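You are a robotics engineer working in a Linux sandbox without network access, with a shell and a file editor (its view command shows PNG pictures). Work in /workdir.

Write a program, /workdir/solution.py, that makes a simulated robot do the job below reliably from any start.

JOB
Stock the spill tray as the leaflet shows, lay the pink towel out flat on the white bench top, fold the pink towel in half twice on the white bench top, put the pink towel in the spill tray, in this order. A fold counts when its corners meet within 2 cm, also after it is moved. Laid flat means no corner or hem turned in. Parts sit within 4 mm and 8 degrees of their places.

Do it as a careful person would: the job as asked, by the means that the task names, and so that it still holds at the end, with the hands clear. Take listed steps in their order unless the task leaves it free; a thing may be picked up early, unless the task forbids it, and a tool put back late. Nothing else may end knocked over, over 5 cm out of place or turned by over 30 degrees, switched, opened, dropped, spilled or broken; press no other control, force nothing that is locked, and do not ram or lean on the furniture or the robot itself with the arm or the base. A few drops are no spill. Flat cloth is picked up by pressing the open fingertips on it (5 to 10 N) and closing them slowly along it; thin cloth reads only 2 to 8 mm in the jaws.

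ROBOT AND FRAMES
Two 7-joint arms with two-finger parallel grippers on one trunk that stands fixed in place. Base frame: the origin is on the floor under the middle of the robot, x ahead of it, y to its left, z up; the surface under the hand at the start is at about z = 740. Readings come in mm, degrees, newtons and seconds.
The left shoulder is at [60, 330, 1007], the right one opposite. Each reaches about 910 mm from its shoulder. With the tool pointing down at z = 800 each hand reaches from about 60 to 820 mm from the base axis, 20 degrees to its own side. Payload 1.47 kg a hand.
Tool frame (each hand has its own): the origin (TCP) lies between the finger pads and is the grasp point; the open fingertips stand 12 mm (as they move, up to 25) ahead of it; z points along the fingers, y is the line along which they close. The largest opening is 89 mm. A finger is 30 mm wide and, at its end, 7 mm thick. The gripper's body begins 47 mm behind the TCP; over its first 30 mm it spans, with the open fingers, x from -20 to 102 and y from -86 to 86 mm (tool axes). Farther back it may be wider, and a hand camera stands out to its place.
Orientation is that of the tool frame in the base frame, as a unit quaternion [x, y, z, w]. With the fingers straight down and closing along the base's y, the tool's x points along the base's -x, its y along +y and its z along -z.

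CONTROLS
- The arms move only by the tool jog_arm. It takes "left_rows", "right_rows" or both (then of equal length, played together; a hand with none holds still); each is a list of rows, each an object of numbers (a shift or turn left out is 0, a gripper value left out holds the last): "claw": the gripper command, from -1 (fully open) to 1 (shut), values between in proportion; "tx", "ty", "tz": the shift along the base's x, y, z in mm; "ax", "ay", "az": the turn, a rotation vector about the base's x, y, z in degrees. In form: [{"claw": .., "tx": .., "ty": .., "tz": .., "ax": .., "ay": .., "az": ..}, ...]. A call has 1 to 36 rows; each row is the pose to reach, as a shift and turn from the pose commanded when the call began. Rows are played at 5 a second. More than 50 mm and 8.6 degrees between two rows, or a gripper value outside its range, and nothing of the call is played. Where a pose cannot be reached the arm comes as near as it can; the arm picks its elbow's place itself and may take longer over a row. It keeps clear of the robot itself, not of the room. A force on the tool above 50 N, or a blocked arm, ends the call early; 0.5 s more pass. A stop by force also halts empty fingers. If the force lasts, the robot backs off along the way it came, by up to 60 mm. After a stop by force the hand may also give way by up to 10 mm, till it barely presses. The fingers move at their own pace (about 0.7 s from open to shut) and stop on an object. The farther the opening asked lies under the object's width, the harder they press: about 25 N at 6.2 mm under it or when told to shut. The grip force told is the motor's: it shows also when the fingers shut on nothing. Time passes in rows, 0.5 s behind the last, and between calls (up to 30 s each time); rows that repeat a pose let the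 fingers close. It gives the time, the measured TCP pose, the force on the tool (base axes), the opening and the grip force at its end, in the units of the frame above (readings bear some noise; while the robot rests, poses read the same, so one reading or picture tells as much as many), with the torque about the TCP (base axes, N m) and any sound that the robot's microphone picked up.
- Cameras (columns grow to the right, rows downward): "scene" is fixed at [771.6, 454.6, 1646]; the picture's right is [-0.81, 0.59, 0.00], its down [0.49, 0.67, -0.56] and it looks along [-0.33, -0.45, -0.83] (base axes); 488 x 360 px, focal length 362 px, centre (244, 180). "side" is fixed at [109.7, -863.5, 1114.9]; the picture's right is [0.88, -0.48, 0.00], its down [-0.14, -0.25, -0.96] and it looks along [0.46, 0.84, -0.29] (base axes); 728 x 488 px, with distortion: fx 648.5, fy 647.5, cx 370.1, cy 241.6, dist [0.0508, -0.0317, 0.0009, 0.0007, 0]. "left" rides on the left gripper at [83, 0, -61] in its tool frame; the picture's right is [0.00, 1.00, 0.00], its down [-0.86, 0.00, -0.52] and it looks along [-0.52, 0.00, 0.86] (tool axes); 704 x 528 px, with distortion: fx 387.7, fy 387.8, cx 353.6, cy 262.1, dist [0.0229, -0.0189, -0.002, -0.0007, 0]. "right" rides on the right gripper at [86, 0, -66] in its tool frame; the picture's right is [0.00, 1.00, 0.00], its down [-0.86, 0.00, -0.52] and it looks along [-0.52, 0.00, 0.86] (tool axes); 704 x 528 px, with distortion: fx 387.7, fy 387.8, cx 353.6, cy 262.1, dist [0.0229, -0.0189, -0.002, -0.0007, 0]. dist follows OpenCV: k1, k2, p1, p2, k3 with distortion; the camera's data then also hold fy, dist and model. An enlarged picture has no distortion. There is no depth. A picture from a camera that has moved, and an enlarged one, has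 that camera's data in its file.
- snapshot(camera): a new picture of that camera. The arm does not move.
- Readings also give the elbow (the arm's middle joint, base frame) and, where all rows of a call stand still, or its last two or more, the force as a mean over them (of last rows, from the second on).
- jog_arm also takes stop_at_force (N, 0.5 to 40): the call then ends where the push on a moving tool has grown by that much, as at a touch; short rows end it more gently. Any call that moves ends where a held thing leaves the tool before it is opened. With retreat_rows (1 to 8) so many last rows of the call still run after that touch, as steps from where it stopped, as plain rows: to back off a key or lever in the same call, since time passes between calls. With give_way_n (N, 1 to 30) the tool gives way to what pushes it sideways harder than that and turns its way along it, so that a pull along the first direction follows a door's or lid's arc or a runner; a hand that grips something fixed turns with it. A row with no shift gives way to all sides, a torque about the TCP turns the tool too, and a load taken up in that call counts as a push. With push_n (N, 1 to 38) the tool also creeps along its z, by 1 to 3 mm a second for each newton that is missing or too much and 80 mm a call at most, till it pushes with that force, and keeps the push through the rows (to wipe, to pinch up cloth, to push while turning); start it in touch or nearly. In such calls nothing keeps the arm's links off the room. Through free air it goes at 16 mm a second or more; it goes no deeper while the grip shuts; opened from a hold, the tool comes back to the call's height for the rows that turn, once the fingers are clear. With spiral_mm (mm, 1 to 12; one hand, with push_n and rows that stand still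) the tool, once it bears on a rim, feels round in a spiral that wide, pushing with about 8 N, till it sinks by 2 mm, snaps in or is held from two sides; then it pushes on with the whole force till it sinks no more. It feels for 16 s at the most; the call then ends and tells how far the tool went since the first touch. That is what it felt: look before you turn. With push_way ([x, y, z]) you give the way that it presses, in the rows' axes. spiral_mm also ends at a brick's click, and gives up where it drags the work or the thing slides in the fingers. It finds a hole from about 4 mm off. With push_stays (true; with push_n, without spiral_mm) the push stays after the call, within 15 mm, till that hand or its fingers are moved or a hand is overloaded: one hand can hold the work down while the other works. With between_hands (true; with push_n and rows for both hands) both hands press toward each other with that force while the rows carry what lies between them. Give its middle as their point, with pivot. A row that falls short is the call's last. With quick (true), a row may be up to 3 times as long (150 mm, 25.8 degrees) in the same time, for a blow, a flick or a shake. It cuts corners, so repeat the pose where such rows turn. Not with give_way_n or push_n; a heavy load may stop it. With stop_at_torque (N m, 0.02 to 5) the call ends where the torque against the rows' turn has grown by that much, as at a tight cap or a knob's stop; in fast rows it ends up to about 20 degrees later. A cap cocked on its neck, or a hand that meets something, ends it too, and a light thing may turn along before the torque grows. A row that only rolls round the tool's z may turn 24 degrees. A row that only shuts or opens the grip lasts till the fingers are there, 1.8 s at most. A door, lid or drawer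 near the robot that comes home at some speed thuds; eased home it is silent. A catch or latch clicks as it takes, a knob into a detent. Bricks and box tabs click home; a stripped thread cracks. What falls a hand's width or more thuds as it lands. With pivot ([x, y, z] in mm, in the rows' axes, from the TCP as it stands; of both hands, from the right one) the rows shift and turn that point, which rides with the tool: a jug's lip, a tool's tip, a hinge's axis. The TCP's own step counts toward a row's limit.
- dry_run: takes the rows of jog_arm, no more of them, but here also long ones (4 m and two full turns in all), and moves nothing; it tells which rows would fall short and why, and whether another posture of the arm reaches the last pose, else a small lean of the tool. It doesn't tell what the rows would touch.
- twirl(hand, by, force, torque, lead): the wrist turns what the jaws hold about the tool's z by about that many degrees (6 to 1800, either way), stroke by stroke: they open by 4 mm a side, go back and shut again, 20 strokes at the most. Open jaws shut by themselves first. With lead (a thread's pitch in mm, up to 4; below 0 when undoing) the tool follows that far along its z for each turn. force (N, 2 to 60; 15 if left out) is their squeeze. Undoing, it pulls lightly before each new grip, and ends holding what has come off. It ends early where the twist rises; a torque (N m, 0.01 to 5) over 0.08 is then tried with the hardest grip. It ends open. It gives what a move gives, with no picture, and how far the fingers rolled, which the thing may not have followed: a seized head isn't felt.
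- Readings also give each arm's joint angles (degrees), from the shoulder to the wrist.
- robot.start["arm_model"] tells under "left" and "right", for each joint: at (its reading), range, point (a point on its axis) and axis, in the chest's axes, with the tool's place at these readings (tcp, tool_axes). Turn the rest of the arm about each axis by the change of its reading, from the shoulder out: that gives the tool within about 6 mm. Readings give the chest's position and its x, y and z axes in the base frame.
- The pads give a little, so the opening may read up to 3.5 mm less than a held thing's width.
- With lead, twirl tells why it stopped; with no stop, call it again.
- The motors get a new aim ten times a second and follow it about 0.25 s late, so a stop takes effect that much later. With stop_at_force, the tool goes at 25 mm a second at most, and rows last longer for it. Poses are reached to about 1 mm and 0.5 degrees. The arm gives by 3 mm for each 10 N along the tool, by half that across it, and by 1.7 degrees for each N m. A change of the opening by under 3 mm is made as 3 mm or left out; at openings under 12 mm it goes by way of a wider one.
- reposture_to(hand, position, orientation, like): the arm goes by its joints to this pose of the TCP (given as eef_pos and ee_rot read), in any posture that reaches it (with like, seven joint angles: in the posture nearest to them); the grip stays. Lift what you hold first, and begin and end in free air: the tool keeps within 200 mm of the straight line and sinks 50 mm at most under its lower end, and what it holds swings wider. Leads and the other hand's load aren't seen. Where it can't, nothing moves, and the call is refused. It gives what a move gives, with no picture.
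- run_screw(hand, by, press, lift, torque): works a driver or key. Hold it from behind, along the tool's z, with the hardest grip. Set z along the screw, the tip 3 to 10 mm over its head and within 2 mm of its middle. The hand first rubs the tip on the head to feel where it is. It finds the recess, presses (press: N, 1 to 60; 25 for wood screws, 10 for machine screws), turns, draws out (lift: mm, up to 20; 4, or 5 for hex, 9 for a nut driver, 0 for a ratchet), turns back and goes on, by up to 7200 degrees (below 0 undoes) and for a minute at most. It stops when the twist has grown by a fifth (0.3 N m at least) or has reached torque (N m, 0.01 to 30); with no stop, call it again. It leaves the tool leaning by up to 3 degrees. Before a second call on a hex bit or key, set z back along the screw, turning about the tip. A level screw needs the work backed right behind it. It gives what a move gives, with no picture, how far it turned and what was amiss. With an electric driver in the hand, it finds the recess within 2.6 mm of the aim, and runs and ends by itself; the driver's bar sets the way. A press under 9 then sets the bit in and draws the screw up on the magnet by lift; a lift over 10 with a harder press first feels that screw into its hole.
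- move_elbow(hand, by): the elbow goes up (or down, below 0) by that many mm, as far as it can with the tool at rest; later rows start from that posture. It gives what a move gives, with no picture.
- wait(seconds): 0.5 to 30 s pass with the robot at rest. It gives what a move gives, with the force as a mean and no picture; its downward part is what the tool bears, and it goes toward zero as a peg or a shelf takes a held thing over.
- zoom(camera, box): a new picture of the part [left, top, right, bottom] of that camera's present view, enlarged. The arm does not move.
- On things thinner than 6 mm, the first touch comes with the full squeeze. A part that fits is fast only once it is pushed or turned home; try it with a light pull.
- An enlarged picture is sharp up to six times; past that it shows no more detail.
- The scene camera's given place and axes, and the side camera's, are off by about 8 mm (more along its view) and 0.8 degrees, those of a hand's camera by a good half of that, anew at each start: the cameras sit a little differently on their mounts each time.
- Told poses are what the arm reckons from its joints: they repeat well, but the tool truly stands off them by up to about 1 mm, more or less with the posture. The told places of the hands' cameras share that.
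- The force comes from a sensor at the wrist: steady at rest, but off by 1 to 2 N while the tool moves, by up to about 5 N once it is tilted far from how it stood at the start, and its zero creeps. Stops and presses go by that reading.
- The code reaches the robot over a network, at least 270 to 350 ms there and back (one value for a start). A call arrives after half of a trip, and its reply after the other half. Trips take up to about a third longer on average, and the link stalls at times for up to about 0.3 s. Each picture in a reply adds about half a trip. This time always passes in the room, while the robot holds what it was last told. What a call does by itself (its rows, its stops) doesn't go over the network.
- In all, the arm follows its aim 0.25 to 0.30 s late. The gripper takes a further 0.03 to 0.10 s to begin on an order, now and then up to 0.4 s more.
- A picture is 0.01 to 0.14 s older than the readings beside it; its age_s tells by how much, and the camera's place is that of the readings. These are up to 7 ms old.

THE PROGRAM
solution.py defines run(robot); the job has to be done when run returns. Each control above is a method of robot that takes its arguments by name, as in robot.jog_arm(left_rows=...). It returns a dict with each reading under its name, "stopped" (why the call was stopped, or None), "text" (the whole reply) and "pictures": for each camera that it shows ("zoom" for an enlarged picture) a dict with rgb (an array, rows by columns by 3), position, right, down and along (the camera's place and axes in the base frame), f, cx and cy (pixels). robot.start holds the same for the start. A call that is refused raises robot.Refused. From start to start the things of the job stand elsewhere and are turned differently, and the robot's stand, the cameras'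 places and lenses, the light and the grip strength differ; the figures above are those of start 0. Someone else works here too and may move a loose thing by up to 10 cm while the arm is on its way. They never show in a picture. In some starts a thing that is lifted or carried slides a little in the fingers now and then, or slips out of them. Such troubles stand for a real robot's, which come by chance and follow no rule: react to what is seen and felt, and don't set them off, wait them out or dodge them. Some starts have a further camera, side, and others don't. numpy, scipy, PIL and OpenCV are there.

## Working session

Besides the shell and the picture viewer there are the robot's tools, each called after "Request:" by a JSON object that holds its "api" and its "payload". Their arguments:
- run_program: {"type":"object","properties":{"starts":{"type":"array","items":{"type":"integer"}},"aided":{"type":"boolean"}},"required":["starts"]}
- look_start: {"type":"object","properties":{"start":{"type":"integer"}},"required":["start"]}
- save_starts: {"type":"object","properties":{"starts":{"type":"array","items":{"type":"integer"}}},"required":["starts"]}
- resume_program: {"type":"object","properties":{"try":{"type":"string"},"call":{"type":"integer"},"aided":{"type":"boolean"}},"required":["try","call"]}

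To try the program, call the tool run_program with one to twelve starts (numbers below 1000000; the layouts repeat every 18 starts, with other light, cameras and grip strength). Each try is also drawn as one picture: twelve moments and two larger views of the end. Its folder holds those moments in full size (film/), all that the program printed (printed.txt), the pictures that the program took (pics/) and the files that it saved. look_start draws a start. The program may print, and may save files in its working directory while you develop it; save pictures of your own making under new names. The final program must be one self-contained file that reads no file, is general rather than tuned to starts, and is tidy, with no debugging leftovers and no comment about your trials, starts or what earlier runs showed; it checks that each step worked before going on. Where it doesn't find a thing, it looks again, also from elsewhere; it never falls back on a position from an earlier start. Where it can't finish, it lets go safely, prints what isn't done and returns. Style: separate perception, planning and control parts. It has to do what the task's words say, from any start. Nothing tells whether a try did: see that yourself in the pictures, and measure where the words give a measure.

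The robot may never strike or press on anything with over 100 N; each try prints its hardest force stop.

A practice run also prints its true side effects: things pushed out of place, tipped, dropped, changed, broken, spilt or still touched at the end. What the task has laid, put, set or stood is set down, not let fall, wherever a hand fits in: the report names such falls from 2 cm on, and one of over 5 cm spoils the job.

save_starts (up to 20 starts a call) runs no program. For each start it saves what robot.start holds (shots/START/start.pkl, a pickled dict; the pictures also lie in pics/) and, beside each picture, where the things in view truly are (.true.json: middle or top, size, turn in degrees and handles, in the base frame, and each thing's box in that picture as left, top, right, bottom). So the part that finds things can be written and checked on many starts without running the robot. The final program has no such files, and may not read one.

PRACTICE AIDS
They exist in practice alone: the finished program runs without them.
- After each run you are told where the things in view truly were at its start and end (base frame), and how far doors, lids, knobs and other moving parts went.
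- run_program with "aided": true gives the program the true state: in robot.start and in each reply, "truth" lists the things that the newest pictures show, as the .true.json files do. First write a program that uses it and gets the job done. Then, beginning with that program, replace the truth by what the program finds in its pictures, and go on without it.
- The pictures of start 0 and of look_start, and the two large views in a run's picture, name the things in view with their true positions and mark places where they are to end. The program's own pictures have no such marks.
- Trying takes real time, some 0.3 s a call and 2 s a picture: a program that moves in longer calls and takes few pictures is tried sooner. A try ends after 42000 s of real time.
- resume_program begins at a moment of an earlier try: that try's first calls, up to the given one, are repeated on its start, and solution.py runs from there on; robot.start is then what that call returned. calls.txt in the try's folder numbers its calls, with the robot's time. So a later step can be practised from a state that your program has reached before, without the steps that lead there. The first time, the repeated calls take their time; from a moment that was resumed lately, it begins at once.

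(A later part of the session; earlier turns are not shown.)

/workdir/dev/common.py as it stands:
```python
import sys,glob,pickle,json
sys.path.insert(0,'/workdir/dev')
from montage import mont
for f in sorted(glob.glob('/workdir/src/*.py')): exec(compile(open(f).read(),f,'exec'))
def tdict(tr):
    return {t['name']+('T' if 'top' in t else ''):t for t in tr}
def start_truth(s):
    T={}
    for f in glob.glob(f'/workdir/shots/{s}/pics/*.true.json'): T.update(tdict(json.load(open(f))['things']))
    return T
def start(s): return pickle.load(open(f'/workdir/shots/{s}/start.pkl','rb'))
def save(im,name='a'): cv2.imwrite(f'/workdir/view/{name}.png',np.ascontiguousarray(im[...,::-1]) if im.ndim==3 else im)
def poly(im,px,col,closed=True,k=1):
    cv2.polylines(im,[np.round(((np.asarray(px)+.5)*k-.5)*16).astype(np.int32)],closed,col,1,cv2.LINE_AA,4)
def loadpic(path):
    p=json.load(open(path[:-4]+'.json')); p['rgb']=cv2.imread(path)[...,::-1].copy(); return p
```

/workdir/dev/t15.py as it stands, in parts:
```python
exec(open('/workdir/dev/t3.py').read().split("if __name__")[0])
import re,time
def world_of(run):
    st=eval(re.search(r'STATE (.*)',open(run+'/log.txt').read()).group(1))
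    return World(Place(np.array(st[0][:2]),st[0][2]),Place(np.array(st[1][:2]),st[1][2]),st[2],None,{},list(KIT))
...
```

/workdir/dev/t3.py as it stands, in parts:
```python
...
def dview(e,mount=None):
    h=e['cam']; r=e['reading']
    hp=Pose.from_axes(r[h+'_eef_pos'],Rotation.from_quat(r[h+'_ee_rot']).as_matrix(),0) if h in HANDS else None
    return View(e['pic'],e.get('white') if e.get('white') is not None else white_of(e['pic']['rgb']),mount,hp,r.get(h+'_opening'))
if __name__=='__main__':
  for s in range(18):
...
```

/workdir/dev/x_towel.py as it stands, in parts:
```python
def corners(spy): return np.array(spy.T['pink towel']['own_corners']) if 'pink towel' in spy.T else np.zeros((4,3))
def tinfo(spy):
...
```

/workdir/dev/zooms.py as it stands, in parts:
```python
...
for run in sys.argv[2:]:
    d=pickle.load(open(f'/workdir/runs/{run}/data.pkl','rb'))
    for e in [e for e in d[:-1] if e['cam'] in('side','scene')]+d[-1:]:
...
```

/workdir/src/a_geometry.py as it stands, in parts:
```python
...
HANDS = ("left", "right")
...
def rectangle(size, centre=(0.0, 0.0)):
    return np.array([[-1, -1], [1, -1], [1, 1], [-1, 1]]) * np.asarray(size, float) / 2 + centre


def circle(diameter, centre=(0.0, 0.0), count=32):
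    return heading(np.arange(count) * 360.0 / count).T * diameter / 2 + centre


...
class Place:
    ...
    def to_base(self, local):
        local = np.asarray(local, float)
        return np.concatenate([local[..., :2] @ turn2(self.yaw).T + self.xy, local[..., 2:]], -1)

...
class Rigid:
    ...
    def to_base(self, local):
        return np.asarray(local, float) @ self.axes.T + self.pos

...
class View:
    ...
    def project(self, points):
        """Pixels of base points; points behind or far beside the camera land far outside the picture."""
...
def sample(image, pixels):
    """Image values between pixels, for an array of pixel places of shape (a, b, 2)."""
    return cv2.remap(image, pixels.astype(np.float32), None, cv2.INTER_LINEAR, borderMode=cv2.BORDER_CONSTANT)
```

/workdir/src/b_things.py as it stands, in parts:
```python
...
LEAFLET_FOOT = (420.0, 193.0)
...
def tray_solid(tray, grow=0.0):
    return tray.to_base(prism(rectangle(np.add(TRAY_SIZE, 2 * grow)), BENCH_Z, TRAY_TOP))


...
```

View /workdir/view/a.png

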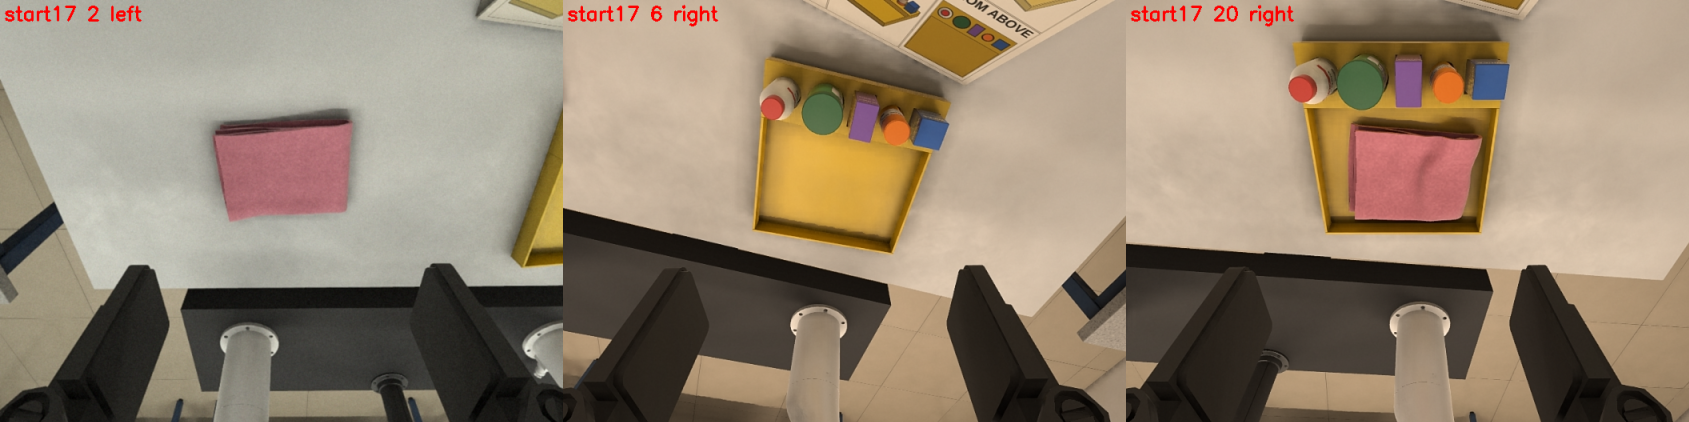

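```bash
cd /workdir && cat dev/crop.py; cat > dev/obs.py <<'E'
"""obs.py cols RUN[:first-last] ... : the towel from above at each observation, with true corners and takes"""
import sys,re
exec(open('/workdir/dev/t3.py').read().split("if __name__")[0])
ims=[]
for a in sys.argv[2:]:
    run,_,rng=a.partition(':'); lo,hi=map(int,(rng or '0-99999').split('-'))
    d=pickle.load(open(f'/workdir/runs/{run}/data.pkl','rb')); log=open(f'/workdir/runs/{run}/log.txt').read()
    for n in re.findall(r'\[(\d+) t\d+\] observe',log):
        if not lo<=int(n)<=hi: continue
        e=[x for x in d if int(x['tag'])<=int(n) and x['cam'] in HANDS][-1]; v=dview(e,e['mount']); t=tdict(e['truth']).get('pink towel')
        if not t: continue
        m=np.array(t['centre'][:2]); S=250; k=0.6; g=np.arange(-S,S,1/k); X,Y=np.meshgrid(-g,-g,indexing='ij')
        P=np.stack([X+m[0],Y+m[1],np.full(X.shape,746.)],-1); im=sample(v.rgb,v.project(P))[...,::-1].copy()
        im=np.clip((im.astype(float)-40)*1.35,0,255).astype(np.uint8)
        px=lambda p:(int((m[1]-p[1]+S)*k),int((m[0]-p[0]+S)*k))
        for i,c in enumerate(t['own_corners']): cv2.circle(im,px(c),2,(255,0,0),-1); cv2.putText(im,str(i),px(c),0,0.45,(255,0,0),1)
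        for p in re.findall(r'\[%s\] AIM (.*)'%n,log):
            for q in eval(p): cv2.drawMarker(im,px(q),(0,160,0),cv2.MARKER_CROSS,12,2)
        cv2.putText(im,f"{run.split('start')[1]}:{n}",(3,14),0,0.5,(0,0,0),1); ims.append(im)
c=int(sys.argv[1]); ims+=[np.zeros_like(ims[0])]*(-len(ims)%c)
cv2.imwrite('/workdir/view/a.png',np.vstack([np.hstack(ims[i:i+c]) for i in range(0,len(ims),c)]))
E
python dev/obs.py 6 045_start17:30-500
```

```text
"""crop.py cols run [first]: observer pictures of a carry experiment"""
import pickle,cv2,sys,numpy as np
sys.path.insert(0,'/workdir/dev'); from montage import mont
d=pickle.load(open(f'/workdir/runs/{sys.argv[2]}/data.pkl','rb')); ims=[]
for e in d[int(sys.argv[3]) if len(sys.argv)>3 else 2:]:
    im=e['pic']['rgb'][...,::-1]; h=cv2.cvtColor(np.ascontiguousarray(im),cv2.COLOR_BGR2HSV)
    m=((h[...,0]>167)&(h[...,1]>55)&(h[...,1]<170)).astype(np.uint8); n,l,s,c=cv2.connectedComponentsWithStats(m)
    if n>1:
        x,y,w,hh,_=s[1+s[1:,4].argmax()]; r=max(w/4,hh/3,60)*1.25/2; cx,cy=x+w/2,y+hh/2
        M=np.array([[400/(8*r),0,200-cx*400/(8*r)],[0,400/(8*r),150-cy*400/(8*r)]]); im=cv2.warpAffine(im,M,(400,300),flags=cv2.INTER_AREA)
    else: im=cv2.resize(im,(400,300))
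    im=cv2.resize(im,(320,240),interpolation=cv2.INTER_AREA)[::-1,::-1].copy(); cv2.putText(im,e['tag']+e['cam'][0],(5,20),0,0.6,(0,0,255),2); ims.append(im)
cv2.imwrite('/workdir/view/a.png',mont(ims,int(sys.argv[1]),1.0))
```

View /workdir/view/a.png

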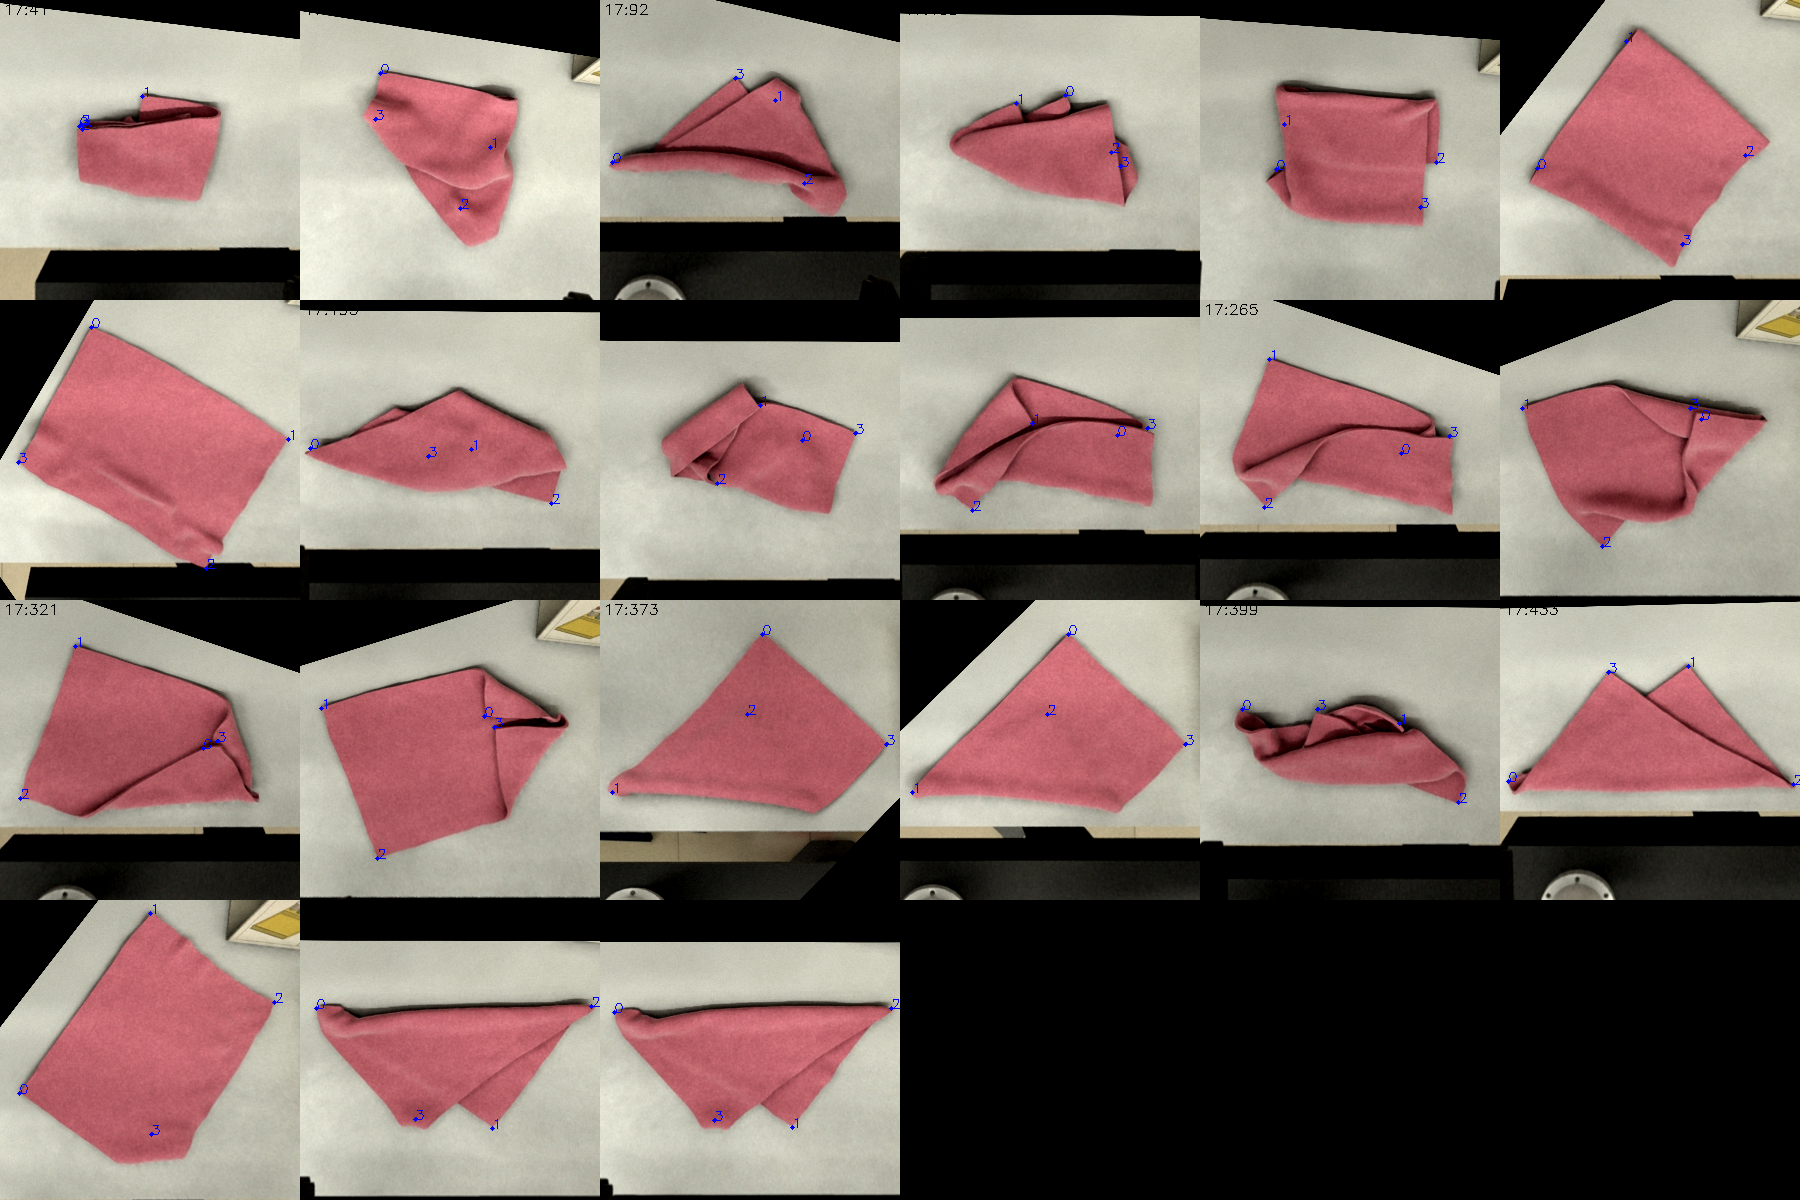

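```bash
cd /workdir && cat > /tmp/l.py <<'E'
exec(open('/workdir/dev/t15.py').read().split("if __name__=='__main__':\n  for run")[0])
for run in sorted(glob.glob('runs/027_start*'))+['runs/026_start%d'%k for k in (1,3,4,6,12)]:
    W=world_of(run); L=W.leaflet.to_base(rectangle(LEAFLET_FOOT)); L=L[np.argsort(L[:,0])[:2]]-[W.front_x,0]
    d=pickle.load(open(f'{run}/data.pkl','rb')); t=tdict(d[-2]['truth']).get('pink towel')
    print(run[-7:],W.front_x,'tray ymax',tray_solid(W.tray)[:,1].max().round(),'leaf front',L.round().astype(int).tolist(),'towel',t and (np.round(t['centre'][:2]),t['lies_open']))
E
python /tmp/l.py
```

```text
start10 320.0 tray ymax -225.0 leaf front [[441, -501], [470, -82]] towel (array([449., -66.]), 0.32)
start11 218.0 tray ymax -245.0 leaf front [[454, 8], [454, -412]] towel (array([339.,  33.]), 0.28)
start13 220.0 tray ymax -176.0 leaf front [[444, -144], [444, -564]] towel (array([449.,   3.]), 0.39)
start14 270.0 tray ymax -75.0 leaf front [[441, 85], [500, -331]] towel (array([417., 122.]), 0.32)
start15 320.0 tray ymax -152.0 leaf front [[488, -361], [503, 59]] towel (array([490.,  32.]), 0.28)
start16 216.0 tray ymax -102.0 leaf front [[427, -445], [486, -29]] towel (array([329.,  56.]), 0.35)
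start17 220.0 tray ymax -126.0 leaf front [[390, -393], [434, 25]] towel (array([379.,  37.]), 0.3)
_start2 218.0 tray ymax -90.0 leaf front [[430, 52], [430, -368]] towel (array([420.,  26.]), 0.3)
_start5 318.0 tray ymax -220.0 leaf front [[478, -465], [493, -45]] towel (array([468.,  37.]), 0.29)
_start7 318.0 tray ymax -199.0 leaf front [[442, -565], [457, -145]] towel (array([522.,  19.]), 0.33)
_start8 318.0 tray ymax -328.0 leaf front [[442, -377], [457, 43]] towel (array([465., -22.]), 0.36)
_start9 320.0 tray ymax -174.0 leaf front [[462, -67], [506, -485]] towel (array([479., -63.]), 0.3)
_start1 268.0 tray ymax -107.0 leaf front [[492, 33], [507, -387]] towel (array([420., -36.]), 0.35)
_start3 216.0 tray ymax -227.0 leaf front [[438, -497], [482, -79]] towel (array([350., -32.]), 0.35)
_start4 216.0 tray ymax -62.0 leaf front [[416, -289], [431, 131]] towel (array([388.,  94.]), 0.38)
_start6 218.0 tray ymax -81.0 leaf front [[438, 0], [438, -420]] towel (array([352.,  43.]), 0.33)
start12 220.0 tray ymax -306.0 leaf front [[404, -480], [477, -66]] towel (array([391.,  61.]), 0.33)
```

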